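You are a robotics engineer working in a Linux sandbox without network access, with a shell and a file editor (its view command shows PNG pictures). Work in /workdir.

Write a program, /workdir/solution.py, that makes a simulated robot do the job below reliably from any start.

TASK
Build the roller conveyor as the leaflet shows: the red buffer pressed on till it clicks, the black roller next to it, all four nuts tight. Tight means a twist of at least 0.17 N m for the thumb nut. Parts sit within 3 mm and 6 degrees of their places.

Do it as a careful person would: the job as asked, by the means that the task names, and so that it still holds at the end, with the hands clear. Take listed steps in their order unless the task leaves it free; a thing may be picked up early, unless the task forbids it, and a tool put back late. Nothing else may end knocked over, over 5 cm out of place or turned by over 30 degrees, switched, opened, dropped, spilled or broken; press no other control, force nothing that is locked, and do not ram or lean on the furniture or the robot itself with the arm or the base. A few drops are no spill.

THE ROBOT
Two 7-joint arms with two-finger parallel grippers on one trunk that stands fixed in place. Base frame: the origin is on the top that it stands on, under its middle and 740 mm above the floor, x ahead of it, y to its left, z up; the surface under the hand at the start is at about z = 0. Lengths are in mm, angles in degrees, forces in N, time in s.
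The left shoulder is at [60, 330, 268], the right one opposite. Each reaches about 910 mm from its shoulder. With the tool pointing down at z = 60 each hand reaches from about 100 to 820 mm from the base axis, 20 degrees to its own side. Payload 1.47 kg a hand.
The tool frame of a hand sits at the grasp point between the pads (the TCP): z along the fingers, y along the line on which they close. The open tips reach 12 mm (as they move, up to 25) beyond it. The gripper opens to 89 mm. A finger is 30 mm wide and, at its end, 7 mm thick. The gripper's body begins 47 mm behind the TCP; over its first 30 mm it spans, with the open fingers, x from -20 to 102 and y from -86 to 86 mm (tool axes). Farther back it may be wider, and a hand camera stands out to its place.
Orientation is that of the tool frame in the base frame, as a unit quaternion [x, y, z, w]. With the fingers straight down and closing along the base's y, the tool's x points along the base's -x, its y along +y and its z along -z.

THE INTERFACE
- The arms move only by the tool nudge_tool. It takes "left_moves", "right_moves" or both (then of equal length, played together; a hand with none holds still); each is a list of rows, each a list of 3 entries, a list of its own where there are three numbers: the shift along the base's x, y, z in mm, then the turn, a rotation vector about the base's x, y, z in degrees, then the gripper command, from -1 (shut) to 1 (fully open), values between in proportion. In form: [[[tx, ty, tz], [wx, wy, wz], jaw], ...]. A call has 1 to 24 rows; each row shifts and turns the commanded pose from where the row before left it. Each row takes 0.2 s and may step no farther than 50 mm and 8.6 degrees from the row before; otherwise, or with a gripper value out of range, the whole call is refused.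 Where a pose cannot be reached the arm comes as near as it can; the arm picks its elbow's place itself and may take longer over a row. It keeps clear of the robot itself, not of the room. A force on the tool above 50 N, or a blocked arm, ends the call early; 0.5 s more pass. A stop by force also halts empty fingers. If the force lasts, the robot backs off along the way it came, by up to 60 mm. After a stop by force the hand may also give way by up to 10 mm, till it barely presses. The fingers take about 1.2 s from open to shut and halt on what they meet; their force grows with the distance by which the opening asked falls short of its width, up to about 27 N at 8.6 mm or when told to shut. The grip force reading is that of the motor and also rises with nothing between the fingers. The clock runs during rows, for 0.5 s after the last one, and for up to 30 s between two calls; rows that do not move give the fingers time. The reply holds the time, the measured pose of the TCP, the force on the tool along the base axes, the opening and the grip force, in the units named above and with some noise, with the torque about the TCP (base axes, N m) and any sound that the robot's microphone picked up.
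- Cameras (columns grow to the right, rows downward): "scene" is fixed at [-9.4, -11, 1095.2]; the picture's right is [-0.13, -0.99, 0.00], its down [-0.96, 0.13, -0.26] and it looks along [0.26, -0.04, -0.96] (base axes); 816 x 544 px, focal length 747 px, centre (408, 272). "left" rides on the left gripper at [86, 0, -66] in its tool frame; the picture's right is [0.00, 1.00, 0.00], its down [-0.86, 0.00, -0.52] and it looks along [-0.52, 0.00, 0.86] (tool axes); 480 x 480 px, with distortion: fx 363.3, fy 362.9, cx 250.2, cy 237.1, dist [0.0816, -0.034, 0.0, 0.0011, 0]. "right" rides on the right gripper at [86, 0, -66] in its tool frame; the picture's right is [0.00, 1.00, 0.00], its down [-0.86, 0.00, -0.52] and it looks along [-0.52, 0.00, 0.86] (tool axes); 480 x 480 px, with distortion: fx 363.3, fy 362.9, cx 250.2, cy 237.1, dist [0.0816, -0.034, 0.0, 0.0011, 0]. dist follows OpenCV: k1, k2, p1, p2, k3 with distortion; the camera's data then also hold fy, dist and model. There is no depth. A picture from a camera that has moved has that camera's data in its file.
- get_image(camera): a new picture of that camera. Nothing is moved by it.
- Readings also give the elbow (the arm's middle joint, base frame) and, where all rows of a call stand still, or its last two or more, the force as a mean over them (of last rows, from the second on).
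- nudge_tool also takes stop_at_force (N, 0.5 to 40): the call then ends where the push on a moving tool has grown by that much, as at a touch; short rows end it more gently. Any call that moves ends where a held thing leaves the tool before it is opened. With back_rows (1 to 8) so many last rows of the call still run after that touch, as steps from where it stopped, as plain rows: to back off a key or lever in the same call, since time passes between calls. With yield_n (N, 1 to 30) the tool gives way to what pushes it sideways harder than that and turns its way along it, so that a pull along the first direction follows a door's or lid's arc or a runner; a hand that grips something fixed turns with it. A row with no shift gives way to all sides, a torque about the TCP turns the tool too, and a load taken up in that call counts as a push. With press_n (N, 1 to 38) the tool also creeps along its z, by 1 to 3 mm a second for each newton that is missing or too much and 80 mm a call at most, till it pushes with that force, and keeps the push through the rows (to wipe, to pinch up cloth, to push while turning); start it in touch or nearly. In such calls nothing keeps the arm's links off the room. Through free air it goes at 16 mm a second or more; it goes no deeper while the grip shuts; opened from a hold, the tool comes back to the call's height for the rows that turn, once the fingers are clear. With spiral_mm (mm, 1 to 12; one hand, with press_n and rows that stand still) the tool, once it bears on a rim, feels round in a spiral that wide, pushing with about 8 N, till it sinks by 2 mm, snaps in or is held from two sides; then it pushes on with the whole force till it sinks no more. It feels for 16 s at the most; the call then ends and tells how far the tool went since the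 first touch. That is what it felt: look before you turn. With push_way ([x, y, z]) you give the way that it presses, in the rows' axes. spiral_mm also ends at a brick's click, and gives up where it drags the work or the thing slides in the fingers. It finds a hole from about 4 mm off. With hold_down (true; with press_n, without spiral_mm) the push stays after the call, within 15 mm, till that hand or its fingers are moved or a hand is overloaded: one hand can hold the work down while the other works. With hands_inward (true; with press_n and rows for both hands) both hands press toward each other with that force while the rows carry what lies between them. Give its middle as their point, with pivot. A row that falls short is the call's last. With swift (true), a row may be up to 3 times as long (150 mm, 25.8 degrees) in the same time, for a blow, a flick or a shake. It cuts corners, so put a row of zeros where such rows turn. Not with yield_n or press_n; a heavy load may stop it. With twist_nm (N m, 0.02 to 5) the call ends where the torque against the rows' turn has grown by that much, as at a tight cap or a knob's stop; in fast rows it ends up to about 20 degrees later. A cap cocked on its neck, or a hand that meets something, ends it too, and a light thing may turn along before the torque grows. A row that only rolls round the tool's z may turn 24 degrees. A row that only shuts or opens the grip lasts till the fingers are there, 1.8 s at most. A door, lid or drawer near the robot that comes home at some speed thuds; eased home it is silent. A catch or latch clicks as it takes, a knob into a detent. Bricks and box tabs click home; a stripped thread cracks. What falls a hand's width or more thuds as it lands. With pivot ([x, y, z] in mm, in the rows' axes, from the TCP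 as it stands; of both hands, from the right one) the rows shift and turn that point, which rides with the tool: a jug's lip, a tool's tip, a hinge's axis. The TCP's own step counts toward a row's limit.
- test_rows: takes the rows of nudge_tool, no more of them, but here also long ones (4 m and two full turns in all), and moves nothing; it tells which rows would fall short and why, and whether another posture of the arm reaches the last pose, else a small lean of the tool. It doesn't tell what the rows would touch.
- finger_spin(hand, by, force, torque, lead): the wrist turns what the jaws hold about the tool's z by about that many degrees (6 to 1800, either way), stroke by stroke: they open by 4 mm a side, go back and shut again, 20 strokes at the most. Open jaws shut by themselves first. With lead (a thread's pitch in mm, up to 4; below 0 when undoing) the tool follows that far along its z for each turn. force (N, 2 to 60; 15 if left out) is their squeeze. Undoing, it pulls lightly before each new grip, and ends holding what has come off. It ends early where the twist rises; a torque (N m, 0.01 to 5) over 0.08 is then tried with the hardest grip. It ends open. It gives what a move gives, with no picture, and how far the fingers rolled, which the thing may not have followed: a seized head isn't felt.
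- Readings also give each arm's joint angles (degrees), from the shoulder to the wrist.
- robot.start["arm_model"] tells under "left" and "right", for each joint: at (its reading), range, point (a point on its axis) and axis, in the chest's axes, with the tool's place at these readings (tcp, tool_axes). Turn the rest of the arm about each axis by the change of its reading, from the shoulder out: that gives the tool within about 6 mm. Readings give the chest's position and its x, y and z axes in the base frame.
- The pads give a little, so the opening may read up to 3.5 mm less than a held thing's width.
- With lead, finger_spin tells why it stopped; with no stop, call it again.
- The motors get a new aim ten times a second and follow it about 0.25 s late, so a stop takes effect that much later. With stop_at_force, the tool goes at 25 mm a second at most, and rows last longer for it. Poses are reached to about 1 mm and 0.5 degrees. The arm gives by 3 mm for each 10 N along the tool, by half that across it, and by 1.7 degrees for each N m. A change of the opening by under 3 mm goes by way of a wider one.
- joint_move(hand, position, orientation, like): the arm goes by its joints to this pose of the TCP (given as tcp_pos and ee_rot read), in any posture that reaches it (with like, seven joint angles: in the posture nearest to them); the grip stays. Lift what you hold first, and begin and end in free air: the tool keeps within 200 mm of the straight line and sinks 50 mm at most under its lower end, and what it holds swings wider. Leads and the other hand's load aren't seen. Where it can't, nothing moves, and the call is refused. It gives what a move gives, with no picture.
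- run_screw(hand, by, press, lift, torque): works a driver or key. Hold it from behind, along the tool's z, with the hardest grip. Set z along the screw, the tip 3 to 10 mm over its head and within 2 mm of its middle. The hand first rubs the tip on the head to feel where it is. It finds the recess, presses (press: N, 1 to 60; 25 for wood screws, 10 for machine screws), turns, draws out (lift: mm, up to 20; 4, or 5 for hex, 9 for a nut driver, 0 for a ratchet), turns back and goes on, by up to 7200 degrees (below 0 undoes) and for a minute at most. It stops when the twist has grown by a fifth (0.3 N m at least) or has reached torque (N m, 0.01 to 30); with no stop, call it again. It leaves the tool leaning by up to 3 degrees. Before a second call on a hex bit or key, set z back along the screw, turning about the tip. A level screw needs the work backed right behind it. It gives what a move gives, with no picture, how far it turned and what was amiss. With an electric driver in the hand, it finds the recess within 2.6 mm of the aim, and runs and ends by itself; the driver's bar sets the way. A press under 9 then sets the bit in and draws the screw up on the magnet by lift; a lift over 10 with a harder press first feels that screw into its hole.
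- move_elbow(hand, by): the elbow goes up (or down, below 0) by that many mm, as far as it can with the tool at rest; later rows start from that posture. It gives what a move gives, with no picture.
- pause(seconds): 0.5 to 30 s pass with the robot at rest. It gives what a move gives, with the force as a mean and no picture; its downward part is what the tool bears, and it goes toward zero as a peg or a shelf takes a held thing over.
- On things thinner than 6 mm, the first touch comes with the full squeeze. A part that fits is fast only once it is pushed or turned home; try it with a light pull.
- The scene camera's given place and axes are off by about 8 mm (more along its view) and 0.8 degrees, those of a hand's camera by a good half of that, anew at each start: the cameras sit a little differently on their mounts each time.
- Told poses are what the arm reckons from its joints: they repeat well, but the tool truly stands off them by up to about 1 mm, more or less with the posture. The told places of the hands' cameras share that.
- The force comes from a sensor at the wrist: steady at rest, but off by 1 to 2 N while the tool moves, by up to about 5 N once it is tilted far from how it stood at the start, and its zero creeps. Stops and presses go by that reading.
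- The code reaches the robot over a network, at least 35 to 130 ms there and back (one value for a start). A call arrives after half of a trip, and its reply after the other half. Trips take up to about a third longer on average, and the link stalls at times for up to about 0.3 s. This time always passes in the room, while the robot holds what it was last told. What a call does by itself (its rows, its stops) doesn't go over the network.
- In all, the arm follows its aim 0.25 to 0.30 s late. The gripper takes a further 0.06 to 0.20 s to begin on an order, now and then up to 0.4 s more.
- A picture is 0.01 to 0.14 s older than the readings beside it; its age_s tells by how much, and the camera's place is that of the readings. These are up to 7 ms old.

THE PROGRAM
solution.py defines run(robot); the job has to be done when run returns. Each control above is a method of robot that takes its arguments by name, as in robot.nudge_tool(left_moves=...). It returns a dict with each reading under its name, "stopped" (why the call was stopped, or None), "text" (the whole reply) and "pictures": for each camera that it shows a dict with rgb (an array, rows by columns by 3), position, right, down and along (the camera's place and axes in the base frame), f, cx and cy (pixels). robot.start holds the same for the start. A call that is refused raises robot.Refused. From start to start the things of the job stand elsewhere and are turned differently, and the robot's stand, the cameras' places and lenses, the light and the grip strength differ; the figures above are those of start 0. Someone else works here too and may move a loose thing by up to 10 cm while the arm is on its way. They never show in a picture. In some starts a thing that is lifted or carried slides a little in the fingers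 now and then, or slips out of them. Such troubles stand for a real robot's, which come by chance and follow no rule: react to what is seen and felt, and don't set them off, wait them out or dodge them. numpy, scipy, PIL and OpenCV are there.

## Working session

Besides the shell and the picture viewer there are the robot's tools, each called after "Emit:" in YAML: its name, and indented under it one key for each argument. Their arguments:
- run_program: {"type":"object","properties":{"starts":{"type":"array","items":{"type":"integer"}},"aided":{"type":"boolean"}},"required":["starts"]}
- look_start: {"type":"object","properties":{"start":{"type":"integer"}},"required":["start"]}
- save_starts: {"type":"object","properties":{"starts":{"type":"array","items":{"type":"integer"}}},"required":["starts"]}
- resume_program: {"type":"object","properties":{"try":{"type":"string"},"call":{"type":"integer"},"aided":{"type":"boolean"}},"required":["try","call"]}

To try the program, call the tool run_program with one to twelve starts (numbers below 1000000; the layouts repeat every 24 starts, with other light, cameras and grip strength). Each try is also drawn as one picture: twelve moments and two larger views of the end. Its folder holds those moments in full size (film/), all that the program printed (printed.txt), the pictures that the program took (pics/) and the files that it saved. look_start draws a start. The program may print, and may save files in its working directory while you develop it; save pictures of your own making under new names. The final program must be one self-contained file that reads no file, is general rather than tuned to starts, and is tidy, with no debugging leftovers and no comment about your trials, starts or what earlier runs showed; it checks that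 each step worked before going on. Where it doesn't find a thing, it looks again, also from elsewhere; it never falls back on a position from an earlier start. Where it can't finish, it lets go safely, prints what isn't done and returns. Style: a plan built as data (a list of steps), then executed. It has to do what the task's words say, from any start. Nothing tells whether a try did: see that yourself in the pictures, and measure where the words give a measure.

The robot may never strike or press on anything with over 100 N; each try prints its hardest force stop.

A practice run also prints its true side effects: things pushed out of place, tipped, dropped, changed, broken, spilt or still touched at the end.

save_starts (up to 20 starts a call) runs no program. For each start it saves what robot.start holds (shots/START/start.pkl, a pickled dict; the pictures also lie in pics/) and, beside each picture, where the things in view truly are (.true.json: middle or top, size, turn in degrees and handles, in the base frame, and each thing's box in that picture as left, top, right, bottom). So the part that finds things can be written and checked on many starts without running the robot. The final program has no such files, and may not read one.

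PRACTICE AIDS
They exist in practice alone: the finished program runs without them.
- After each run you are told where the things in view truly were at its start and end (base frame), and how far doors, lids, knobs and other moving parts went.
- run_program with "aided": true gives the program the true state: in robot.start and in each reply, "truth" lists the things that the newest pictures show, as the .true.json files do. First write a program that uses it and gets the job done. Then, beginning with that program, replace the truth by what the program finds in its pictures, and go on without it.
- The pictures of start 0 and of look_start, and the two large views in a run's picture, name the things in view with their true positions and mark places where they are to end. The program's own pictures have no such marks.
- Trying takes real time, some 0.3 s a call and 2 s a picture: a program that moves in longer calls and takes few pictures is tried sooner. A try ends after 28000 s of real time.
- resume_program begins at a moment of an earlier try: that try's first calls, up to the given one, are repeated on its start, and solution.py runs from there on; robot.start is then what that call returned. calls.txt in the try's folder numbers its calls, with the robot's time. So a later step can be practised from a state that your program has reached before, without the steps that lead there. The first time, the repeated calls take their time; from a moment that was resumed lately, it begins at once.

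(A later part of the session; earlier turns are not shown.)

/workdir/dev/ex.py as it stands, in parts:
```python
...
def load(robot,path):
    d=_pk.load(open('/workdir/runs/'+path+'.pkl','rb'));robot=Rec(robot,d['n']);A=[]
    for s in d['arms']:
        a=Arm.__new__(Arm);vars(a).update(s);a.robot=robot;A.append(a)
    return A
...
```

```bash
cd /workdir && cat dev/rec.py dev/dv.py dev/ld.py dev/lay.py dev/ex.py; cat dev/t3.py
```

```text
# ---- dev recorder ----
import pickle as _pk, time as _time, os as _os
np.set_printoptions(suppress=True, precision=2, linewidth=200)
_out = open('out.txt', 'w')
def P(*a): print(*a, file=_out, flush=True)
def xyz(T): return np.r_[T[:3, 3], yaw_of(T)].round(2)
class Rec:
    def __init__(s, robot, n=0):
        s._r = robot; s.start = robot.start; s.Refused = robot.Refused; s.n = n; s.f = open('calls.pkl', 'wb')
        _pk.dump(('start', {}, dict(robot.start)), s.f); s.f.flush()
    def __getattr__(s, name):
        def call(**k):
            t = _time.time(); r = getattr(s._r, name)(**k); s.n += 1
            _pk.dump((name, k, dict(r, wall=_time.time()-t)), s.f); s.f.flush()
            return r
        return call
_vf = open('views.pkl', 'wb')
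_look = Arm.look
_nv = [0]
def look(self, tag=''):
    pic = self.robot.get_image(camera=self.side)["pictures"][self.side]
    _pk.dump(dict(pic=pic, tcp=self.pose[:3, 3], opening=self.opening, mount=self.mount, side=self.side, tag=tag, call=self.robot.n), _vf); _vf.flush()
    P('  view', _nv[0], tag, self.side, xyz(self.pose), self.opening); _nv[0] += 1
    return View(pic, self.pose[:3, 3], self.opening, self.mount)
Arm.look = look
from main import *
from ld import log,grid
def views(L,mount=None):
    return [View(l['pic'],l['read'][l['hand']+'_tcp_pos'],l['read'][l['hand']+'_opening'],CAMERA_ON_TOOL if mount is None else mount[l['hand']]) for l in L]
def u8(rgb,g=100): return np.clip(rgb*g,0,255).astype(np.uint8)
def top(v,T,hx,hy,res=0.1,gain=110):
    B,A=np.meshgrid(np.arange(hy,-hy,-res),np.arange(-hx,hx,res),indexing='ij')
    im=u8(sample(v.rgb,v.project(apply(T,np.stack([A,B,A*0],-1)))),gain)
    for s in range(-int(hx),int(hx)+1):
        if res>0.15 and s%2: continue
        k=min(int((s+hx)/res),im.shape[1]-1);im[-(14 if s%10==0 else 5):,k]=(0,255,0) if s else (255,0,0)
    for s in range(-int(hy),int(hy)+1):
        if res>0.15 and s%2: continue
        k=min(int((s+hy)/res),im.shape[0]-1);im[k,:(14 if s%10==0 else 5)]=(0,255,0) if s else (255,0,0)
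    return im
def overlay(v,items,sc=1,crop=None,gain=100):
    im=cv2.resize(u8(v.rgb,gain),None,fx=sc,fy=sc,interpolation=cv2.INTER_CUBIC)
    for T,outline in items:
        e=outline(apply(inverse(T),v.eye));P=apply(T,e.points);P=P[v.shows(P)]
        for p in (v.project(P)+.5)*sc-.5:
            cv2.circle(im,tuple(np.round(p).astype(int)),1 if sc>=2 else 0,(0,255,0),-1)
    if crop: im=im[int(crop[1]*sc):int(crop[3]*sc),int(crop[0]*sc):int(crop[2]*sc)]
    return im
def xyyaw(T): return np.r_[T[:3,3],yaw_of(T)].round(2)
import pickle
def stream(path):
    o=[]
    with open(path,'rb') as f:
        while True:
            try:o.append(pickle.load(f))
            except EOFError:return o
def rv(run):
    V=[]
    for d in stream(f'/workdir/runs/{run}/views.pkl'):
        v=View(d['pic'],d['tcp'],d['opening'],d['mount']);v.d=d;V.append(v)
    return V
SURV=[1,2,4,6,7,8,10,11,13,17,18,23]
def sv(s):
    run=f'015_start{s}';V=rv(run);c=pickle.load(open(f'/workdir/runs/{run}/cal.pkl','rb'))
    for v in V:v.remount(c['arms'][v.d['side']=='right']['mount'])
    return V
def truths(run):
    T={}
    for n,k,r in stream(f'/workdir/runs/{run}/calls.pkl'):
        t=r.get('truth')
        if t:
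            for x in (t['things'] if isinstance(t,dict) and 'things' in t else t): T[(x['name'],tuple(x['centre']))]=x
    return T
import pickle,numpy as np,cv2
from scipy.spatial.transform import Rotation as Rot
np.set_printoptions(suppress=True,precision=2,linewidth=200)
def log(run): return pickle.load(open(f'/workdir/runs/{run}/log.pkl','rb'))
def grid(ims,cols,out,sc=1,labels=None):
    o=[]
    for i,im in enumerate(ims):
        im=np.ascontiguousarray(im).astype(np.uint8)
        if im.ndim==2: im=np.dstack([im]*3)
        if sc!=1: im=cv2.resize(im,None,fx=sc,fy=sc,interpolation=cv2.INTER_CUBIC if sc>1 else cv2.INTER_AREA)
        im=im.copy();cv2.putText(im,str(i if labels is None else labels[i]),(3,14),0,0.5,(0,255,0),1);o.append(im)
    h=max(i.shape[0] for i in o);w=max(i.shape[1] for i in o)
    o=[np.pad(i,((0,h-i.shape[0]),(0,w-i.shape[1]),(0,0))) for i in o]
    while len(o)%cols:o.append(np.zeros_like(o[0]))
    cv2.imwrite('/workdir/view/'+out+'.png',np.vstack([np.hstack(o[i:i+cols]) for i in range(0,len(o),cols)])[:,:,::-1])
import json,pickle,numpy as np
def truth(s):
    T={}
    for c in ['scene','left','right']:
        for t in json.load(open(f'/workdir/shots/{s}/pics/000_{c}.true.json'))['things']:
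            T[(t['name'],tuple(t['centre']))]=t
    return T
if __name__=='__main__':
  for s in range(24):
    T=truth(s)
    g=lambda n:[(k[1][:2],t['yaw']) for k,t in sorted(T.items()) if k[0]==n]
    f=lambda L:' '.join('(%d,%d,%d)'%(*p,y) for p,y in L)
    dn=[np.hypot(p[0]-60,p[1]-330) for p,y in g('thumb nut')]
    dr=[np.hypot(p[0]-60,p[1]+330) for p,y in g('steel roller')+g('brake roller')]
    print(s,'nut',np.round(dn),'roll',np.round(min(dr or [0])),len(dr),'brake',f(g('brake roller')),'rail',f(g('side rail')),'guide',f(g('guide bar')),'board',f(g('peg board')))

def calibrate(arm):
    s=arm.outward
    if s>0: plan=(((330,130,160),20),((330,-30,160),20),((300,20,160),90),((300,160,160),90),((290,45,160),180),((300,-50,160),265))
    else: plan=(((330,-40,160),-20),((330,120,160),-20),((300,70,160),-90),((300,-70,160),-90),((290,45,160),-180),((300,140,160),-265))
    V=[arm.look_from(tool_pose(p,y)) for p,y in plan]
    arm.mount,arm.plate,q=calibrated(V,level(302,45,0,-90))
    P('calib',arm.side,xyz(arm.plate),q,arm.mount[:3,3])
def save(name,arms,**k):
    _pk.dump(dict(n=arms[0].robot.n,arms=[{a:b for a,b in vars(x).items() if a!='robot'} for x in arms],**k),open(name+'.pkl','wb'));P('SAVE',name,arms[0].robot.n,_time.time()-T0)
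def load(robot,path):
    d=_pk.load(open('/workdir/runs/'+path+'.pkl','rb'));robot=Rec(robot,d['n']);A=[]
    for s in d['arms']:
        a=Arm.__new__(Arm);vars(a).update(s);a.robot=robot;A.append(a)
    return A
T0=_time.time()
def st(a,tag=''): P(tag,xyz(a.pose),'open',a.opening,'F',a.force,'|',(a.stopped or '')[:90], '|', [l for l in a.text.split('\n') if 'sound' in l.lower() or 'hear' in l.lower() or 'click' in l.lower()])
def rv(T): return Rotation.from_matrix(T[:3,:3]).as_rotvec(degrees=True).round(2)
def bar(a,guess,outline,yaw,off,zt,ty,half,seat):
    a.gap=28
    def grasp(B):
        p=apply(B,(0,0,0))+off*np.array([-math.cos(math.radians(yaw)),-math.sin(math.radians(yaw)),0])
        d=wrapped(yaw_of(B)-yaw,180);p=B[:3,3]-off*np.array([math.cos(math.radians(yaw+d)),math.sin(math.radians(yaw+d)),0])
        return tool_pose((*p[:2],zt),yaw+d)
    T=grasp(guess)
    a.move(raised(a.aim,max(0,160-a.aim[2,3])),raised(T,130),raised(T,70),rest=3);v=a.look('bar before')
    f=fit(v,guess,outline,ON_A_LEVEL,(10,5,2));P('bar',xyz(f.pose),f.quality)
    T=grasp(f.pose);a.attempt(raised(T,20),step=15);a.attempt(T,step=5,rest=2,stop_at_force=5);st(a,'down')
    a.grip(0);st(a,'grip');v=a.look('gripped')
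    h=inverse(v.tool)@f.pose
    def inh(tag):
        v=a.look(tag);g=fit(v,v.tool@h,outline,(3,1,3,1,3,1));h2=inverse(v.tool)@g.pose;P('held',h2[:3,3],rv(inverse(h)@h2),g.quality,g.visible);return h2
    P('h',h[:3,3],rv(h))
    a.attempt(raised(T,30),step=8,rest=2);st(a,'lift');inh('lifted')
    d=wrapped(yaw_of(a.plate)-yaw,180)
    c=apply(a.plate,(0,ty,0))-off*np.array([math.cos(math.radians(yaw+d)),math.sin(math.radians(yaw+d)),0])
    G=tool_pose((*c[:2],STUD_TOP+zt+2),yaw+d)
    a.move(raised(T,110),raised(G,20),step=30,rest=3);inh('over')
    a.settle(G);st(a,'settled');P('miss',G[:3,3]-a.pose[:3,3],turn_between(a.pose,G));inh('settled')
    a.attempt(raised(a.aim,-10),step=2,stop_at_force=4);st(a,'enter')
    a.attempt(raised(a.aim,seat+zt-3-a.aim[2,3]),step=5,stop_at_force=5);st(a,'seat');inh('seated')
    a.grip(24);a.move(raised(a.aim,80),step=25,rest=2);st(a,'up');a.look('after')
from dv import *
from scipy.optimize import least_squares
A=rv('011_start21');B=rv('013_start21');C=rv('010_start21');D=rv('009_start21')
for v in D: v.remount(A[0].d['mount'])
def tune(name,mk,p0,items,spread):
    p=np.array(p0,float);poses=[T for v,T in items]
    for it,reach in enumerate((5,3,3,2,2)):
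        # secant: shape parameters by finite differences of the summed robust cost
        def cost(p,upd=False):
            o=mk(*p).outline;c=0;n=0;q=[]
            for i,(v,T) in enumerate(items):
                f=fit(v,poses[i],o,spread,(3,2));m=match_edges(v,f.pose,o,3);r=m.misses(v,f.pose)
                c+=np.minimum(r**2,1.5).mean();q.append(f.quality)
                if upd:poses[i]=f.pose
            return (c/len(items),q) if upd else c/len(items)
        c0,q=cost(p,True)
        st=(1,.6,.4,.25,.15)[it]
        for k in range(len(p)):
            for s in(1,-1):
                ok=False
                while True:
                    p2=p.copy();p2[k]+=s*st;c=cost(p2)
                    if c<c0-1e-3:p,c0,ok=p2,c,True
                    else:break
                if ok:break
    print(name,p,round(c0,3),np.round(q,2));print('   ',[list(xyyaw(T)[:2]) for T in poses])
    return [(v,T,mk(*p).outline) for (v,_),T in zip(items,poses)]
XY=(5,5,0,0,0,0);out=[]
def held(v,d): return v.tool@frame((0,0,d),(0,180,0))
out+=tune('buffer',lambda r,z1,z2,r2:Turned(((-16,r),(z1,r),(z2,r2)),REDDER,(4.4,0)),(11,12,16,8),[(v,level(328.4,313,25)) for v in(B[1],B[0],A[0],A[1],D[10],D[11])]+[(B[3],held(B[3],16.6))],XY)[:1]
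out+=tune('nut',lambda r,z1,rc,h,zt:Turned(((-8,rc),(z1,rc),(z1,r),(zt,r)),YELLOWER,(h,h)),(12,-4,8,3.8,8),[(A[20],level(282,256,17)),(A[21],held(A[21],18.9)),(D[10],level(282,256,17)),(D[11],level(282,256,17)),(D[11],level(277,308,17)),(B[1],level(277,308,17)),(A[0],level(324,364,17)),(A[0],level(282,256,17))],XY)[:2]
out+=tune('sleeve',lambda r,h,zb,zt:Turned(((zb,r),(zt,r)),DARKER,(h,h)),(9,4,-15,15),[(D[10],level(333,261,24)),(D[10],level(385,266,24)),(D[11],level(385,266,24)),(D[16],level(385,266,24)),(D[19],level(380,318,24)),(D[22],level(375,369,24)),(D[12],held(D[12],21))],XY)[-1:]
R=lambda e,a,ra,b,rb,r:Turned(((-e,r),(-a,r),(-a,ra),(-b,rb),(b,rb),(a,ra),(a,r),(e,r)),DIFFERENT,axis=ALONG_X)
hr=lambda v:v.tool@frame((0,0,17),(0,180,0))
out+=tune('roller',R,(53,37,7.5,34.5,9.5,3),[(C[26],level(297,-191,18,-1)),(C[26],level(296,-233,18,-1)),(C[33],level(295,-275,18,-1)),(C[27],hr(C[27])),(C[34],hr(C[34])),(C[30],hr(C[30])),(C[36],level(302,-45,54,0)),(C[36],level(302,-9,54,0))],(5,5,0,0,0,3))[0:5:2]
ims=[]
for v,T,o in out:
    c=v.project(T[:3,3]);h=130 if len(ims)>3 else 65;x0,y0=int(np.clip(c[0]-h,0,480-2*h)),int(np.clip(c[1]-h,0,480-2*h))
    ims.append(overlay(v,[(T,o)],230/h,(x0,y0,x0+2*h,y0+2*h),130))
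grid(ims,4,'a')
```

View /workdir/start0/pics/000_scene.png

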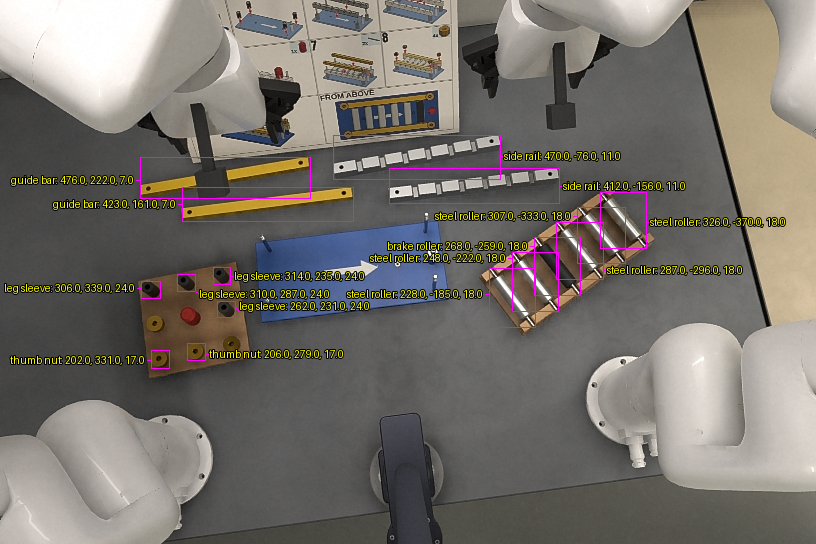

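```bash
cd /workdir && ls shots | head -50; ls runs/015_start1 runs/015_start1/pics; nproc; free -g; cat runs/015_start1/printed.txt | head -30
```

```text
0
1
10
11
12
13
14
15
16
17
18
19
2
20
21
22
23
3
4
5
6
7
8
9
runs/015_start1:
cal.pkl
calls.pkl
calls.txt
film
film.png
out.txt
pics
printed.txt
solution.py
views.pkl

runs/015_start1/pics:
000_left.json
000_left.png
000_right.json
000_right.png
000_scene.json
000_scene.png
004_left.json
004_left.png
006_left.json
006_left.png
009_left.json
009_left.png
011_left.json
011_left.png
014_left.json
014_left.png
016_left.json
016_left.png
019_left.json
019_left.png
021_left.json
021_left.png
025_right.json
025_right.png
028_right.json
028_right.png
030_right.json
030_right.png
033_right.json
033_right.png
035_right.json
035_right.png
038_right.json
038_right.png
040_right.json
040_right.png
043_right.json
043_right.png
2
               total        used        free      shared  buff/cache   available
Mem:               3           0           3           0           0           3
Swap:              0           0           0
```

```bash
cd /workdir && python3 dev/lay.py; python3 -c "
import json
d=json.load(open('shots/1/pics/000_scene.true.json'))
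print(d.keys())
for t in d['things']: print(t)
" | cut -c1-260; cat runs/015_start1/out.txt | head -30; sed -n 1,200p dev/e7.py
```

```text
0 nut [142. 155.] roll 217.0 6 brake (268,-259,-62) rail (412,-156,-90) (470,-76,-87) guide (423,161,-90) (476,222,-87) board 
1 nut [152. 178.] roll 128.0 6 brake (223,-262,-111) rail (397,-137,-97) (461,-79,-89) guide (418,231,-86) (469,215,-90) board 
2 nut [165. 171.] roll 118.0 6 brake (207,-229,-104) rail (390,-144,-90) (465,-76,-89) guide (414,191,-91) (482,200,-90) board 
3 nut [177. 186.] roll 244.0 6 brake (301,-281,-86) rail (418,-129,-87) (462,-102,-92) guide (433,189,-95) (480,192,-90) board 
4 nut [143. 162.] roll 197.0 6 brake (248,-252,-83) rail (388,-136,-95) (447,-106,-94) guide (407,250,-83) (462,229,-94) board 
5 nut [119. 141.] roll 245.0 6 brake (298,-270,-82) rail (420,-110,-89) (470,-155,-92) guide (438,255,-91) (477,218,-90) board 
6 nut [124. 155.] roll 240.0 6 brake (287,-248,-77) rail (399,-135,-90) (444,-147,-92) guide (430,194,-87) (471,207,-91) board 
7 nut [ 91. 121.] roll 177.0 6 brake (258,-253,-102) rail (407,-165,-88) (456,-125,-88) guide (422,251,-102) (482,200,-90) board 
8 nut [147. 159.] roll 246.0 6 brake (299,-223,-86) rail (400,-154,-86) (448,-115,-92) guide (406,149,-92) (465,205,-96) board 
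9 nut [177. 188.] roll 147.0 6 brake (214,-242,-95) rail (405,-108,-97) (457,-105,-89) guide (399,244,-92) (464,224,-88) board 
10 nut [176. 211.] roll 166.0 6 brake (233,-251,-95) rail (369,-171,-104) (461,-94,-88) guide (435,235,-88) (482,200,-90) board 
11 nut [121. 123.] roll 193.0 6 brake (227,-230,-68) rail (395,-156,-94) (459,-77,-95) guide (400,120,-84) (472,261,-89) board 
12 nut [134. 141.] roll 232.0 6 brake (295,-265,-93) rail (409,-137,-84) (470,-136,-90) guide (426,259,-92) (477,192,-89) board 
13 nut [144. 161.] roll 159.0 6 brake (245,-258,-106) rail (402,-87,-93) (471,-118,-89) guide (415,271,-86) (470,178,-88) board 
14 nut [200. 208.] roll 179.0 6 brake (213,-226,-70) rail (380,-168,-100) (437,-145,-90) guide (439,172,-90) (476,212,-88) board 
15 nut [143. 157.] roll 170.0 6 brake (256,-258,-106) rail (407,-135,-85) (465,-111,-85) guide (387,270,-84) (468,208,-89) board 
16 nut [185. 179.] roll 202.0 6 brake (256,-282,-73) rail (418,-146,-90) (454,-160,-90) guide (422,228,-85) (471,194,-92) board 
17 nut [100. 146.] roll 247.0 6 brake (312,-223,-93) rail (406,-156,-88) (447,-133,-90) guide (392,256,-80) (466,225,-87) board 
18 nut [ 98. 111.] roll 134.0 6 brake (242,-233,-113) rail (416,-83,-87) (460,-76,-90) guide (405,268,-87) (464,208,-89) board 
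19 nut [204. 199.] roll 165.0 6 brake (220,-239,-87) rail (391,-114,-98) (462,-151,-91) guide (419,206,-90) (464,194,-91) board 
20 nut [137. 129.] roll 141.0 6 brake (220,-246,-101) rail (398,-118,-96) (448,-91,-91) guide (405,248,-89) (474,224,-94) board 
21 nut [214. 218.] roll 235.0 6 brake (295,-275,-91) rail (406,-94,-92) (463,-110,-88) guide (447,165,-89) (482,200,-90) board 
22 nut [157. 184.] roll 218.0 6 brake (270,-271,-77) rail (400,-143,-94) (467,-114,-87) guide (414,249,-83) (472,199,-88) board 
23 nut [133. 141.] roll 217.0 6 brake (256,-236,-65) rail (419,-133,-89) (469,-106,-90) guide (426,177,-88) (469,263,-91) board 
dict_keys(['time_s', 'things'])
{'name': 'leg sleeve', 'centre': [303.0, 266.0, 24.0], 'size': [18.0, 18.0, 30.0], 'yaw': -65.0, 'tilt': 0, 'foot_top_z': [9.0, 39.0], 'box': [279, 387, 292, 408]}
{'name': 'leg sleeve', 'centre': [307.0, 382.0, 24.0], 'size': [18.0, 18.0, 30.0], 'yaw': -65.0, 'tilt': 0, 'foot_top_z': [9.0, 39.0], 'box': [231, 435, 246, 457]}
{'name': 'leg sleeve', 'centre': [328.0, 335.0, 24.0], 'size': [18.0, 18.0, 30.0], 'yaw': -65.0, 'tilt': 0, 'foot_top_z': [9.0, 39.0], 'box': [239, 410, 253, 431]}
{'name': 'leg sleeve', 'centre': [350.0, 288.0, 24.0], 'size': [18.0, 18.0, 30.0], 'yaw': -65.0, 'tilt': 0, 'foot_top_z': [9.0, 39.0], 'box': [247, 386, 260, 407]}
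{'name': 'side rail', 'centre': [397.0, -137.0, 11.0], 'size': [260.0, 16.0, 22.0], 'yaw': -97.0, 'tilt': 0, 'foot_top_z': [0.0, 22.0], 'box': [317, 246, 369, 298]}
{'name': 'guide bar', 'centre': [418.0, 231.0, 7.0], 'size': [260.0, 16.0, 14.0], 'yaw': -86.0, 'tilt': 0, 'foot_top_z': [0.0, 14.0], 'box': [193, 320, 286, 425]}
{'name': 'side rail', 'centre': [461.0, -79.0, 11.0], 'size': [260.0, 16.0, 22.0], 'yaw': -89.0, 'tilt': 0, 'foot_top_z': [0.0, 22.0], 'box': [279, 230, 355, 308]}
{'name': 'guide bar', 'centre': [469.0, 215.0, 7.0], 'size': [260.0, 16.0, 14.0], 'yaw': -90.0, 'tilt': 0, 'foot_top_z': [0.0, 14.0], 'box': [170, 308, 273, 406]}
{'name': 'steel roller', 'centre': [253.0, -183.0, 18.0], 'size': [19.0, 106.0, 19.0], 'yaw': -111.0, 'tilt': 0, 'foot_top_z': [8.0, 28.0]}
{'name': 'steel roller', 'centre': [238.0, -223.0, 18.0], 'size': [19.0, 106.0, 19.0], 'yaw': -111.0, 'tilt': 0, 'foot_top_z': [8.0, 28.0], 'box': [451, 254, 464, 262]}
{'name': 'steel roller', 'centre': [208.0, -301.0, 18.0], 'size': [19.0, 106.0, 19.0], 'yaw': -111.0, 'tilt': 0, 'foot_top_z': [8.0, 28.0], 'box': [463, 230, 497, 253]}
{'name': 'steel roller', 'centre': [193.0, -340.0, 18.0], 'size': [19.0, 106.0, 19.0], 'yaw': -111.0, 'tilt': 0, 'foot_top_z': [8.0, 28.0], 'box': [474, 223, 510, 245]}
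{'name': 'steel roller', 'centre': [178.0, -379.0, 18.0], 'size': [19.0, 106.0, 19.0], 'yaw': -111.0, 'tilt': 0, 'foot_top_z': [8.0, 28.0], 'box': [487, 216, 524, 238]}
{'name': 'brake roller', 'centre': [223.0, -262.0, 18.0], 'size': [19.0, 106.0, 19.0], 'yaw': -111.0, 'tilt': 0, 'foot_top_z': [8.0, 28.0], 'box': [456, 241, 483, 261]}
{'name': 'thumb nut', 'centre': [212.0, 339.0, 17.0], 'size': [24.0, 24.0, 16.0], 'yaw': -65.0, 'tilt': 0, 'foot_top_z': [9.0, 25.0], 'box': [299, 442, 315, 460]}
{'name': 'thumb nut', 'centre': [234.0, 292.0, 17.0], 'size': [24.0, 24.0, 16.0], 'yaw': -65.0, 'tilt': 0, 'foot_top_z': [9.0, 25.0], 'box': [305, 417, 320, 433]}
  view 0  left [329.7  309.7  229.1   89.89] 88.8
  view 1  left [349.4   84.9  228.8   89.89] 88.8
  view 2  left [339.9  130.2  159.9   20.04] 88.8
  view 3  left [339.4  -29.8  160.1   20.04] 88.8
  view 4  left [300.2   20.1  160.1   90.16] 88.8
  view 5  left [299.5  159.8  160.    90.16] 88.8
  view 6  left [289.9  45.2 160.1 180. ] 88.8
  view 7  left [299.7  -48.9  160.3  -94.78] 88.8
calib left [301.38  44.96   0.   -89.97] 0.9841740850642928 [ 91.08   4.54 -61.75]
SAVE cal 17 32.96158814430237
  view 8  right [ 330.   -279.6   228.8   -89.69] 88.8
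  view 9  right [349.8   5.4 228.7 -90.1] 88.8
  view 10  right [340.2  -40.3  159.8  -19.81] 88.8
  view 11  right [339.3  119.5  159.7  -19.81] 88.8
  view 12  right [300.2   70.2  160.   -89.84] 88.8
  view 13  right [300.1  -69.8  159.8  -90.16] 88.8
  view 14  right [ 290.4   44.9  160.  -180. ] 88.8
  view 15  right [300.5  139.2  160.    95.11] 88.8
calib right [302.57  45.03   0.   -90.04] 0.9757281553398058 [ 89.99  -1.31 -73.22]
SAVE cal 34 63.532856702804565
def overhead(x,y,z,yaw):
    T=tool_pose((0,0,0),yaw,31.15);return shifted(T,np.array([x,y,z])-(T@CAMERA_ON_TOOL)[:3,3])
def run(robot):
    robot=Rec(robot);L,R=Arm(robot,'left'),Arm(robot,'right')
    R.move(tool_pose((330,-330,300),-60))
    for a in (L,R):
        s=a.outward
        a.look_from(overhead(330,255*s+15,330,90*s))
        a.look_from(overhead(350,45,330,90*s))
        plan=((40,-85,20),(40,75,20),(0,25,90),(0,-115,90),(-10,0,180),(0,95,265))
        V=[a.look_from(tool_pose((300+x,45+y*-s,160),w*s)) for x,y,w in plan[::1]]
        a.mount,a.plate,q=calibrated(V,level(302,45,0,-90))
        P('calib',a.side,xyz(a.plate),q,a.mount[:3,3]);save('cal',(L,R))
        if a is L:a.move(tool_pose((330,330,300),150))
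```

```bash
cd /workdir && cat dev/reach.py | head -60; python3 - <<'E'
import pickle
d=pickle.load(open('shots/1/start.pkl','rb'))
print(d.keys()); print(d['arm_model']['left'])
E
```

```text
import pickle,re,sys
from collections import defaultdict
r=pickle.load(open(f'/workdir/runs/{sys.argv[1]}/res.pkl','rb'));o=defaultdict(list);why=defaultdict(int)
for k,t in r.items():
    m=re.search(r'short by ([\d.]+)',t)
    o[k[:3]].append(f"{k[3]}:"+('ok' if 'every' in t else (m.group(1)[:-2] if m else '?')+('' if 'no clear' in t else '*')))
    why[re.sub(r'[\d.]+','#',t)]+=1
for k,v in o.items():print(k,' '.join(v))
for k,v in why.items():print(v,k)
dict_keys(['stopped', 'text', 'clock', 'left_tcp_pos', 'left_ee_rot', 'left_contact_force', 'left_moment', 'left_opening', 'left_finger_force', 'left_joint angles', 'left_elbow', 'right_tcp_pos', 'right_ee_rot', 'right_contact_force', 'right_moment', 'right_opening', 'right_finger_force', 'right_joint angles', 'right_elbow', 'chest position', 'chest axes', 'pictures', 'arm_model'])
{'at': [50.07, -18.32, -12.76, 120.53, -4.01, 77.52, -140.92], 'range': [[-175.0, 175.0], [-116.0, 118.0], [-175.0, 175.0], [-3.0, 181.0], [-175.0, 175.0], [-95.0, 178.0], [-175.0, 175.0]], 'point': [[60.0, 330.0, 0.0], [60.0, 330.0, 0.0], [0.9, 400.6, 278.2], [41.0, 370.8, 294.3], [318.0, 154.9, 295.0], [318.0, 154.9, 295.0], [376.9, 107.3, 197.8]], 'axis': [[0.0, 0.0, -1.0], [0.7668, 0.6418, 0.0], [0.2017, -0.241, -0.9493], [0.6133, 0.7868, -0.0694], [-0.7603, 0.6119, 0.2182], [0.6268, 0.7792, -0.0012], [0.0025, -0.0004, 1.0]], 'slides': [False, False, False, False, False, False, False], 'tcp': [376.6, 107.4, 48.0], 'tool_axes': [[-1.0, -0.0046, 0.0025], [-0.0046, 1.0, 0.0004], [-0.0025, 0.0004, -1.0]]}
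```

```bash
cd /workdir && ls runs/*/res.pkl; for r in $(ls runs/*/res.pkl | cut -d/ -f2); do echo == $r; python3 dev/reach.py $r | cut -c1-220 | head -70; tail -32 runs/$r/solution.py | cut -c1-200; done
```

```text
runs/007_start0/res.pkl
runs/008_start7/res.pkl
== 007_start0
('left', 150, 240) 0:77 45:13 90:77* 135:106* 180:77* 225:141
('left', 150, 290) 0:42 45:38 90:33 135:24 180:25 225:20
('left', 150, 340) 0:71 45:45 90:56 135:31 180:31 225:36
('left', 150, 390) 0:100 45:56 90:64 135:49 180:34 225:35
('left', 175, 240) 0:52* 45:52 90:52* 135:52* 180:52* 225:52
('left', 175, 290) 0:27 45:12 90:145 135:104 180:108 225:139
('left', 175, 340) 0:56 45:16 90:17 135:163 180:9 225:112
('left', 175, 390) 0:84 45:38 90:73 135:133 180:107* 225:101
('left', 200, 240) 0:20* 45:20* 90:20* 135:20* 180:20* 225:20*
('left', 200, 290) 0:17 45:52* 90:52 135:52* 180:52* 225:52*
('left', 200, 340) 0:42 45:62* 90:84 135:62* 180:62* 225:62*
('left', 200, 390) 0:67 45:17 90:42* 135:42* 180:42* 225:42*
('left', 230, 240) 0:ok 45:ok 90:ok 135:ok 180:ok 225:ok
('left', 230, 290) 0:71 45:ok 90:ok 135:ok 180:ok 225:ok
('left', 230, 340) 0:21 45:ok 90:ok 135:ok 180:ok 225:ok
('left', 230, 390) 0:ok 45:ok 90:ok 135:ok 180:ok 225:ok
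('left', 260, 240) 0:ok 45:ok 90:ok 135:ok 180:ok 225:ok
('left', 260, 290) 0:ok 45:ok 90:ok 135:ok 180:ok 225:ok
('left', 260, 340) 0:ok 45:ok 90:ok 135:ok 180:ok 225:ok
('left', 260, 390) 0:ok 45:ok 90:ok 135:ok 180:ok 225:ok
('right', 150, -260) 25:51 0:19 -25:22 -155:10 -180:112 -205:7
('right', 150, -310) 25:75 0:55 -25:35 -155:29 -180:27 -205:32
('right', 150, -360) 25:99 0:84 -25:62 -155:33 -180:35 -205:36
('right', 150, -400) 25:120 0:107 -25:89 -155:26 -180:21 -205:15
('right', 175, -260) 25:38 0:6 -25:69 -155:68* -180:68* -205:69
('right', 175, -310) 25:58 0:42 -25:12 -155:4 -180:9 -205:112
('right', 175, -360) 25:82 0:69 -25:47 -155:163 -180:162 -205:5
('right', 175, -400) 25:103 0:92 -25:71 -155:68 -180:68* -205:68*
('right', 200, -260) 25:17 0:91* -25:37* -155:36* -180:36* -205:36*
('right', 200, -310) 25:43 0:29 -25:98* -155:60* -180:60* -205:60*
('right', 200, -360) 25:64* 0:54 -25:32 -155:57* -180:57* -205:57*
('right', 200, -400) 25:80* 0:60 -25:53 -155:36* -180:36* -205:36*
('right', 230, -260) 25:ok 0:ok -25:ok -155:ok -180:ok -205:ok
('right', 230, -310) 25:10 0:11 -25:ok -155:ok -180:ok -205:ok
('right', 230, -360) 25:ok 0:27 -25:88 -155:ok -180:ok -205:ok
('right', 230, -400) 25:21* 0:ok -25:ok -155:ok -180:ok -205:ok
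3 left hand would fall short: row # (row #: joint #, # at its end (# is at the shoulder); short by # mm and # degrees; no clear posture reaches the last pose from here; it does with the tool turned by [#, #, #] degrees a
5 left hand would fall short: row #, # (row #: the arm would meet the robot's body; short by # mm and # degrees; no clear posture reaches the last pose from here; it does with the tool turned by [#, #, #] degrees about t
24 left hand would fall short: row # (row #: joint #, # at its end (# is at the shoulder); short by # mm and # degrees; another posture of the arm reaches the last pose)
2 left hand would fall short: row # (row #: the arm would meet the robot's body; short by # mm and # degrees; another posture of the arm reaches the last pose)
7 left hand would fall short: row # (row #: the arm would meet the robot's body; short by # mm and # degrees; no clear posture reaches the last pose from here; it does with the tool turned by [#, #, #] degrees about the 
18 left hand would fall short: row #, # (row #: the arm would meet the robot's body; short by # mm and # degrees; no clear posture reaches the last pose from here)
9 left hand would fall short: row #, # (row #: the arm would meet the robot's body; short by # mm and # degrees; no clear posture reaches the last pose from here; it does with the tool turned by [-#, #, #] degrees about 
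3 left hand would fall short: row # (row #: the arm would meet the robot's body; short by # mm and # degrees; no clear posture reaches the last pose from here; it does with the tool turned by [-#, #, #] degrees about the
3 left hand would fall short: row # (row #: joint #, # at its end (# is at the shoulder); short by # mm and # degrees; no clear posture reaches the last pose from here; it does with the tool turned by [-#, #, #] degrees 
65 every row is in reach
17 right hand would fall short: row #, # (row #: the arm would meet the robot's body; short by # mm and # degrees; no clear posture reaches the last pose from here; it does with the tool turned by [-#, #, #] degrees abou
21 right hand would fall short: row #, # (row #: the arm would meet the robot's body; short by # mm and # degrees; no clear posture reaches the last pose from here)
4 right hand would fall short: row # (row #: the arm would meet the robot's body; short by # mm and # degrees; no clear posture reaches the last pose from here; it does with the tool turned by [-#, #, #] degrees about th
9 right hand would fall short: row #, # (row #: the arm would meet the robot's body; short by # mm and # degrees; no clear posture reaches the last pose from here; it does with the tool turned by [#, #, #] degrees about 
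2 right hand would fall short: row # (row #: joint #, # at its end (# is at the shoulder); short by # mm and # degrees; no clear posture reaches the last pose from here; it does with the tool turned by [-#, #, #] degrees
18 right hand would fall short: row # (row #: joint #, # at its end (# is at the shoulder); short by # mm and # degrees; another posture of the arm reaches the last pose)
1 right hand would fall short: row # (row #: the arm would meet the robot's body; short by # mm and # degrees; no clear posture reaches the last pose from here; it does with the tool turned by [#, #, #] degrees about the
1 right hand would fall short: row # (row #: joint #, # at its end (# is at the shoulder); short by # mm and # degrees; no clear posture reaches the last pose from here; it does with the tool turned by [#, #, #] degrees 
2 right hand would fall short: row # (row #: the arm would meet the robot's body; short by # mm and # degrees; another posture of the arm reaches the last pose)
2 right hand would fall short: row #, # (row #: the arm would meet the robot's body; short by # mm and # degrees; another posture of the arm reaches the last pose)
        p1,R1=s.pose(h)

        return s.last
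    def snap(s,h,name=None):
        r=s.r.get_image(camera=h)
        s.n+=1
        pickle.dump(r,open(f'snap_{name or s.n}.pkl','wb'))
        return r
def run(robot):
    x=X(robot); f=open('out.txt','w')
    def P(*a): print(*a,file=f,flush=True)
    x.go('right',[330,-330,300],ori(0))
    x.go('left',[300,250,200],ori(45),jaw=-0.2)
    def test(h,p,yaw):
        p0,R0=x.pose(h);y0=(R0*DOWN.inv()).as_euler('ZYX',degrees=True)[0]
        rows=[[[p[0]-p0[0],p[1]-p0[1],0],[0,0,yaw-y0],-0.2],[[0,0,p[2]-p0[2]],[0,0,0],-0.2]]
        return robot.test_rows(**{h+'_moves':rows})
    r=test('left',[250,330,36],90);P(r)
    r=test('left',[150,330,36],0);P(r)
    r=test('left',[150,330,36],180);P(r)
    res={}
    for px in (150,175,200,230,260):
        for py in (240,290,340,390):
            for yaw in (0,45,90,135,180,225):
                res['left',px,py,yaw]=test('left',[px,py,36],yaw)['text']
    x.go('left',[330,330,300],ori(0))
    x.go('right',[300,-250,200],ori(-45),jaw=-0.2)
    for px in (150,175,200,230):
        for py in (-260,-310,-360,-400):
            for yaw in (25,0,-25,-155,-180,-205):
                res['right',px,py,yaw]=test('right',[px,py,36],yaw)['text']
    pickle.dump(res,open('res.pkl','wb'))
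== 008_start7
('R hi', 150, 330) 0/0:95 -45/0:47 -90/0:55 -135/0:34 -180/0:38 -225/0:30 -180/-15:17 -135/-15:31 -90/15:52 -270/-15:52
('R hi', 150, 288) 0/0:84 -45/0:61 -90/0:38 -135/0:39 -180/0:32 -225/0:30 -180/-15:15 -135/-15:29 -90/15:24 -270/-15:23
('R hi', 175, 377) 0/0:85 -45/0:15 -90/0:35 -135/0:13 -180/0:13 -225/0:15 -180/-15:19 -135/-15:146 -90/15:38 -270/-15:38
('R hi', 200, 340) 0/0:48 -45/0:ok -90/0:4 -135/0:ok -180/0:ok -225/0:ok -180/-15:ok -135/-15:87 -90/15:4 -270/-15:4
('R side', 150, 330) 0/0:94 -45/0:47 -90/0:55 -135/0:34 -180/0:37 -225/0:31 -180/-15:17 -135/-15:31 -90/15:52 -270/-15:52
('R side', 150, 288) 0/0:84 -45/0:59 -90/0:38 -135/0:39 -180/0:32 -225/0:29 -180/-15:15 -135/-15:29 -90/15:23 -270/-15:23
('R side', 175, 377) 0/0:84 -45/0:15 -90/0:35 -135/0:13 -180/0:13 -225/0:15 -180/-15:18 -135/-15:146 -90/15:38 -270/-15:38
('R side', 200, 340) 0/0:47 -45/0:ok -90/0:4 -135/0:ok -180/0:ok -225/0:ok -180/-15:ok -135/-15:97 -90/15:4 -270/-15:4
('L own', 150, 330) 180/-10:20 180/-20:15 180/-30:18 0/20:49 0/35:20 0/50:21 135/-20:30 45/30:32
('L own', 150, 288) 180/-10:16 180/-20:18 180/-30:21 0/20:49 0/35:23 0/50:22 135/-20:18 45/30:25
('L own', 175, 377) 180/-10:8* 180/-20:ok 180/-30:ok 0/20:14 0/35:ok 0/50:ok 135/-20:22 45/30:27
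('L own', 200, 340) 180/-10:ok 180/-20:ok 180/-30:ok 0/20:47 0/35:ok 0/50:ok 135/-20:ok 45/30:ok
('L hi', 176, -352) -20/0:62 0/0:72 160/0:13 180/0:15
('L hi', 178, -379) -20/0:71 0/0:77 160/0:54 180/0:54
('L hi', 200, -330) -20/0:28 0/0:43 160/0:ok 180/0:ok
('L hi', 300, -400) -20/0:54 0/0:54 160/0:54 180/0:53
('L side', 176, -352) -20/0:62 0/0:73 160/0:15 180/0:15
('L side', 178, -379) -20/0:73 0/0:79 160/0:54 180/0:54
('L side', 200, -330) -20/0:29 0/0:43 160/0:ok 180/0:ok
('L side', 300, -400) -20/0:54 0/0:54 160/0:54 180/0:53
26 right hand would fall short: row #, # (row #: the arm would meet the other arm; short by # mm and # degrees; no clear posture reaches the last pose from here)
28 right hand would fall short: row #, # (row #: the arm would meet the robot's body; short by # mm and # degrees; no clear posture reaches the last pose from here)
4 right hand would fall short: row #, # (row #: the arm would meet the other arm; short by # mm and # degrees; no clear posture reaches the last pose from here; it does with the tool turned by [#, #, #] degrees about the
6 right hand would fall short: row #, # (row #: the arm is stretched; short by # mm and # degrees; no clear posture reaches the last pose from here; it does with the tool turned by [#, #, -#] degrees about the base axes)
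25 every row is in reach
6 right hand would fall short: row #, # (row #: the arm would meet the robot's body; short by # mm and # degrees; no clear posture reaches the last pose from here; it does with the tool turned by [#, #, #] degrees about 
16 left hand would fall short: row #, # (row #: the arm would meet the robot's body; short by # mm and # degrees; no clear posture reaches the last pose from here)
1 left hand would fall short: row # (row #: joint #, # at its end (# is at the shoulder); short by # mm and # degrees; another posture of the arm reaches the last pose)
1 left hand would fall short: row #, # (row #: the arm would meet the robot's body; short by # mm and # degrees; no clear posture reaches the last pose from here; it does with the tool turned by [-#, #, #] degrees about 
3 left hand would fall short: row # (row #: the arm would meet the robot's body; short by # mm and # degrees; no clear posture reaches the last pose from here; it does with the tool turned by [-#, #, #] degrees about the
8 left hand would fall short: row #, # (row #: the arm would meet the other arm; short by # mm and # degrees; no clear posture reaches the last pose from here)
8 left hand would fall short: row #, # (row #: the arm would meet the other arm; short by # mm and # degrees; no clear posture reaches the last pose from here; it does with the tool turned by [-#, #, #] degrees about the
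4 left hand would fall short: row # (row #: the arm would meet the other arm; short by # mm and # degrees; no clear posture reaches the last pose from here; it does with the tool turned by [-#, #, #] degrees about the ba
6 left hand would fall short: row #, # (row #: the arm is stretched; short by # mm and # degrees; no clear posture reaches the last pose from here; it does with the tool turned by [-#, -#, #] degrees about the base axes)
2 left hand would fall short: row #, # (row #: the arm is stretched; short by # mm and # degrees; no clear posture reaches the last pose from here; it does with the tool turned by [-#, #, #] degrees about the base axes)
    def snap(s,h,name=None):
        r=s.r.get_image(camera=h)
        s.n+=1
        pickle.dump(r,open(f'snap_{name or s.n}.pkl','wb'))
        return r
def run(robot):
    x=X(robot); f=open('out.txt','w')
    def P(*a): print(*a,file=f,flush=True)
    def test(h,p,yaw,pitch,via):
        p0,R0=x.pose(h);y0=(R0*DOWN.inv()).as_euler('ZYX',degrees=True)[0]
        R=ori(yaw,pitch);w=(R*ori(yaw).inv()).as_rotvec(degrees=True)
        a=np.array(via,float);b=np.array([p[0],p[1],90.]);c=np.array(p,float)
        rows=[[(a-p0).tolist(),[0,0,yaw-y0],-0.2],[[0,0,0],w.tolist(),-0.2],[(b-a).tolist(),[0,0,0],-0.2],[(c-b).tolist(),[0,0,0],-0.2]]
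        return robot.test_rows(**{h+'_moves':rows})['text']
    res={}
    x.go('right',[330,-100,250],ori(0),jaw=-0.2)
    for name,park in (('hi',[400,400,500]),('side',[250,620,350])):
        x.go('left',park,ori(0),jaw=-0.2);P(name,x.last['left_joint angles'],x.last['left_tcp_pos'],x.last['left_elbow'])
        for p in ((150,330),(150,288),(175,377),(200,340)):
            for yaw,pitch in ((0,0),(-45,0),(-90,0),(-135,0),(-180,0),(-225,0),(-180,-15),(-135,-15),(-90,15),(-270,-15)):
                res['R '+name,p[0],p[1],f'{yaw}/{pitch}']=test('right',[*p,36],yaw,pitch,[290,280,130])
    x.go('right',[400,-400,500],ori(0))
    x.go('left',[330,200,250],ori(0))
    for p in ((150,330),(150,288),(175,377),(200,340)):
        for yaw,pitch in ((180,-10),(180,-20),(180,-30),(0,20),(0,35),(0,50),(135,-20),(45,30)):
            res['L own',p[0],p[1],f'{yaw}/{pitch}']=test('left',[*p,36],yaw,pitch,[290,330,130])
    for name,park in (('hi',[400,-400,500]),('side',[250,-620,350])):
        x.go('right',park,ori(0),jaw=-0.2);P(name,x.last['right_joint angles'],x.last['right_tcp_pos'],x.last['right_elbow'])
        for p in ((176,-352),(178,-379),(200,-330),(300,-400)):
            for yaw,pitch in ((-20,0),(0,0),(160,0),(180,0)):
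                res['L '+name,p[0],p[1],f'{yaw}/{pitch}']=test('left',[*p,36],yaw,pitch,[290,-280,130])
    pickle.dump(res,open('res.pkl','wb'))
```

```bash
cd /workdir && tail -n +1 dev/e4.py dev/e5.py dev/e6.py | cut -c1-240; tail -45 runs/014_start21/out.txt | cut -c1-260
```

```text
==> dev/e4.py <==
def run(robot):
    A=load(robot,'011_start21/buffer');robot=A[0].robot;robot.n=0
    L,R=Arm(robot,'left'),Arm(robot,'right');L.mount,R.mount=A[0].mount,A[1].mount
    a=L
    def mo(a): P('   moment',a.text.split(a.side+'_moment')[1].split('\n')[0],[l for l in a.text.split('\n') if a.side+'_mean' in l or a.side+'_joint' in l])
    R.move(tool_pose((330,-330,300),-60))
    for p,yw in (((447.2,204),271),((481.5,240),270)):
        a.gap=28;T=tool_pose((*p,27),yw)
        a.move(raised(a.aim,max(0,160-a.aim[2,3])),raised(T,130),raised(T,25));a.look()
        a.attempt(T,step=5,rest=2,stop_at_force=5);st(a,'down');mo(a)
        a.play([a.row()]*6,press_n=5);st(a,'press');mo(a);a.look();a.aim=a.pose
    a.move(raised(a.aim,130))
    # board: grip a sleeve low and pull sideways
    T=tool_pose((333,261,40),90);a.gap=30
    a.move(raised(T,110),raised(T,40));a.move(T,step=15);a.grip(0);st(a,'grip');a.look()
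    a.attempt(shifted(T,(0,15,0)),step=3,rest=2,stop_at_force=8);st(a,'drag');mo(a);a.look();a.grip(30);a.move(raised(a.aim,110),rest=2);a.look()
    # photo of the gripper
    a.gap=28
    a.move(tool_pose((330,150,200),270));a.move(tool_pose((330,60,130),270,70),rest=2);st(a,'flat')
    R.move(tool_pose((330,-40,330),-270),rest=3);R.look('gripper')
    R.move(tool_pose((330,-330,300),-180))
    a.move(tool_pose((330,250,250),270))
    a=R;a.gap=28;T=tool_pose((297,-191,35),-181)
    a.move(raised(T,100),raised(T,30));a.move(T,step=15);a.grip(0);st(a,'grip');a.look()
    a.attempt(shifted(T,(15,0,0)),step=3,rest=2,stop_at_force=10);st(a,'drag');mo(a);a.look();a.grip(28);a.move(raised(a.aim,110),rest=2);a.look()

==> dev/e5.py <==
def extra(a): return [l[:200] for l in a.text.split('\n') if not l.startswith(('left_','right_','chest','clock','left joints'))]
def run(robot):
    A=load(robot,'011_start21/buffer');robot=A[0].robot;robot.n=0
    L,R=Arm(robot,'left'),Arm(robot,'right');L.mount,R.mount=A[0].mount,A[1].mount;L.plate=A[0].plate
    a=L;R.move(tool_pose((330,-330,300),-60))
    a.gap=34;T=tool_pose((328.3,313,41.5),90)
    a.move(raised(T,110),raised(T,40),rest=3);a.look('buffer before')
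    a.move(raised(T,20),rest=3);a.look('buffer before')
    a.move(T,step=15,rest=2);st(a,'down');a.grip(0);st(a,'grip');a.look();dy=a.pose[1,3]-313.2;a.attempt(raised(T,35),step=8);st(a,'lift')
    G=shifted(tool_pose(apply(a.plate,(*POST,62+32.5+2)),90),(0,dy,0))
    a.move(raised(T,100),raised(G,45),raised(G,10),step=30,rest=3);a.look('over')
    for off in (-1.6,1.6,-1.1,1.1,0):
        a.move(shifted(G,(0,off,0)));a.settle(shifted(G,(0,off,0)));st(a,'settled %s'%off)
        a.attempt(raised(a.aim,-16),step=2,stop_at_force=3);st(a,'touch')
    a.look('touch')
    for f in (8,14,20,26,32):
        a.play([a.row()]*6,press_n=f);st(a,'press%d'%f);P(extra(a))
    a.look('pressed');a.aim=a.pose
    a.attempt(raised(a.aim,-1),step=1);a.read(robot.pause(seconds=0.5));st(a,'rest')
    a.attempt(raised(a.aim,14),step=1,stop_at_force=3);st(a,'unload');a.attempt(raised(a.aim,14),step=1,stop_at_force=3);st(a,'pull');P(extra(a))
    a.grip(34);a.move(raised(a.aim,50),step=25,rest=2);st(a,'up');a.look('after')
    S=apply(a.plate,(*STUDS[2],0));a.gap=22
    for dx,dy in [(d,0) for d in (22,25,29,34,39,44,49,54,60,68)]+[(0,d) for d in (0,24,40,70,95,-24,-34,-44)]:
        T=tool_pose((S[0]-dx,S[1]+dy,112),90)
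        if dx>=44 or dy: T=raised(T,-45 if abs(dy)<25 and dx<50 else -45)
        a.move(raised(a.aim,max(0,T[2,3]-a.aim[2,3]) if dx!=0 or dy!=0 else 115-a.aim[2,3]),*([raised(T,48)] if (dx,dy)==(0,0) else []),T)
        ok=a.attempt(raised(T,29-T[2,3]),step=5,stop_at_force=2.5,rest=1)
        P('probe',dx,dy,'rel',(a.pose[:3,3]-S).round(1),'behind tcp',round(86-a.pose[2,3],1),'free' if ok else '',a.force)
        a.move(raised(a.aim,8))
    a.move(raised(a.aim,120))

==> dev/e6.py <==
def extra(a): return [l[:300] for l in a.text.split('\n') if not l.startswith(('left_','right_','chest','clock'))]
def mo(a): P('   moment',a.text.split(a.side+'_moment')[1].split('\n')[0],a.text.split('\n')[0])
def run(robot):
    L,R=load(robot,'011_start21/spun');a=L;a.aim=a.pose;a.gap=35
    a.move(tool_pose(a.pose[:3,3],285),rest=1);st(a,'wound');mo(a)
    for k in range(4):
        a.gap=0;rows=[a.row()]+[a.row((0,0,-24/360),(0,0,-24))]*11
        a.gap=32;rows+=[a.row()]+[a.row((0,0,0),(0,0,24))]*11
        ok=a.play(rows,twist_nm=0.1);st(a,'stroke');mo(a);P(extra(a));a.look()
    a.aim=a.pose;a.move(tool_pose(a.pose[:3,3],150),rest=1)
    a.read(a.robot.finger_spin(hand='left',by=720,lead=1.0,torque=0.25));st(a,'spin');mo(a);P(extra(a));a.look('spun')
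    a.aim=a.pose;a.gap=35
    for tw in (0.2,0.3,0.45,0.7):
        a.grip(0);st(a,'shut');mo(a)
        a.play([a.row((0,0,0),(0,0,-2))]*20,twist_nm=tw);st(a,'twist %s'%tw);mo(a);P(extra(a));a.grip(34)
    a.aim=a.pose;a.move(raised(a.aim,50),rest=2);a.look()
wound [256.   163.3  104.7  -74.79] open 35.5 F [ 0.1 -0.3  0.1] |  | []
   moment : [0.06, 0.01, 0.0] clock: 523.1
stroke [256.1  163.1  104.   -74.79] open 32.4 F [ 0.4 -0.6 -0.2] |  | []
   moment : [0.1, 0.05, 0.0] clock: 529.7
["left joints allow a turn about the tool's z of: [360.0, -80.0]"]
  view 0  left [256.1  163.1  104.   -74.79] 32.4
stroke [256.   163.6  102.9  -74.72] open 31.7 F [ 0.4 -0.5 -0.1] |  | []
   moment : [0.09, 0.04, 0.0] clock: 536.2
["left joints allow a turn about the tool's z of: [360.0, -80.0]"]
  view 1  left [256.   163.6  102.9  -74.72] 31.7
stroke [256.   163.2  101.5  -74.73] open 32.4 F [ 0.5 -0.3 -0.2] |  | []
   moment : [0.04, 0.08, -0.01] clock: 542.4
["left joints allow a turn about the tool's z of: [360.0, -80.0]"]
  view 2  left [256.   163.2  101.5  -74.73] 32.4
stroke [255.9  163.3  100.5  -74.73] open 31.7 F [ 0.4 -0.5  0.1] |  | []
   moment : [0.08, 0.06, 0.01] clock: 548.9
["left joints allow a turn about the tool's z of: [360.0, -80.0]"]
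  view 3  left [255.9  163.3  100.5  -74.73] 31.7
spin [256.   163.    99.   140.38] open 35.3 F [ 0.4 -0.4 -0.1] | the twist at the wrist rose to the torque asked for | []
   moment : [0.05, 0.06, 0.0] clock: 589.7
['fingers rolled: 416.0', 'strokes: 5', 'stopped: the twist at the wrist rose to the torque asked for']
  view 4 spun left [256.   163.    99.   140.38] 35.3
shut [256.1  162.9   99.1  140.38] open 23.3 F [ 0.1 -0.7  0.2] |  | []
   moment : [0.04, 0.05, 0.04] clock: 591.2
twist 0.2 [256.   163.    99.1  139.87] open 23.5 F [ 0.6 -0.1 -0.1] | stopped in row 2 (left hand): the torque grew by the amount asked; the commanded pose is n | []
   moment : [0.05, 0.03, -0.09] clock: 592.1
["left joints allow a turn about the tool's z of: [220.0, -220.0]", 'stopped in row 2 (left hand): the torque grew by the amount asked; the commanded pose is now the measured one']
shut [256.1  163.    99.1  140.23] open 23.5 F [0.2 0.3 0.6] |  | []
   moment : [-0.06, 0.07, 0.1] clock: 594.6
twist 0.3 [256.1  162.9   99.   139.65] open 23.5 F [-0.3 -0.3  1.2] | stopped in row 3 (left hand): the torque grew by the amount asked; the commanded pose is n | []
   moment : [0.11, 0.06, -0.05] clock: 595.6
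["left joints allow a turn about the tool's z of: [220.0, -220.0]", 'stopped in row 3 (left hand): the torque grew by the amount asked; the commanded pose is now the measured one']
shut [256.1  162.9   99.1  139.76] open 23.5 F [ 0.1 -0.3  0.5] |  | []
   moment : [-0.08, 0.09, 0.08] clock: 597.8
twist 0.45 [256.   163.2   98.9  100.23] open 23.5 F [-0.1 -0.3  0. ] |  | []
   moment : [0.02, 0.0, 0.36] clock: 604.0
["left joints allow a turn about the tool's z of: [180.0, -260.0]"]
shut [256.   163.2   98.9   99.65] open 23.5 F [-0.4 -0.2  0.5] |  | []
   moment : [-0.01, 0.0, 0.03] clock: 606.4
twist 0.7 [255.9 163.   98.9  60. ] open 23.5 F [-1.9 -0.1  3.6] |  | []
   moment : [0.01, 0.04, 0.12] clock: 611.4
["left joints allow a turn about the tool's z of: [140.0, -300.0]"]
  view 5  left [256.4  162.9  149.2   59.49] 34.3
```

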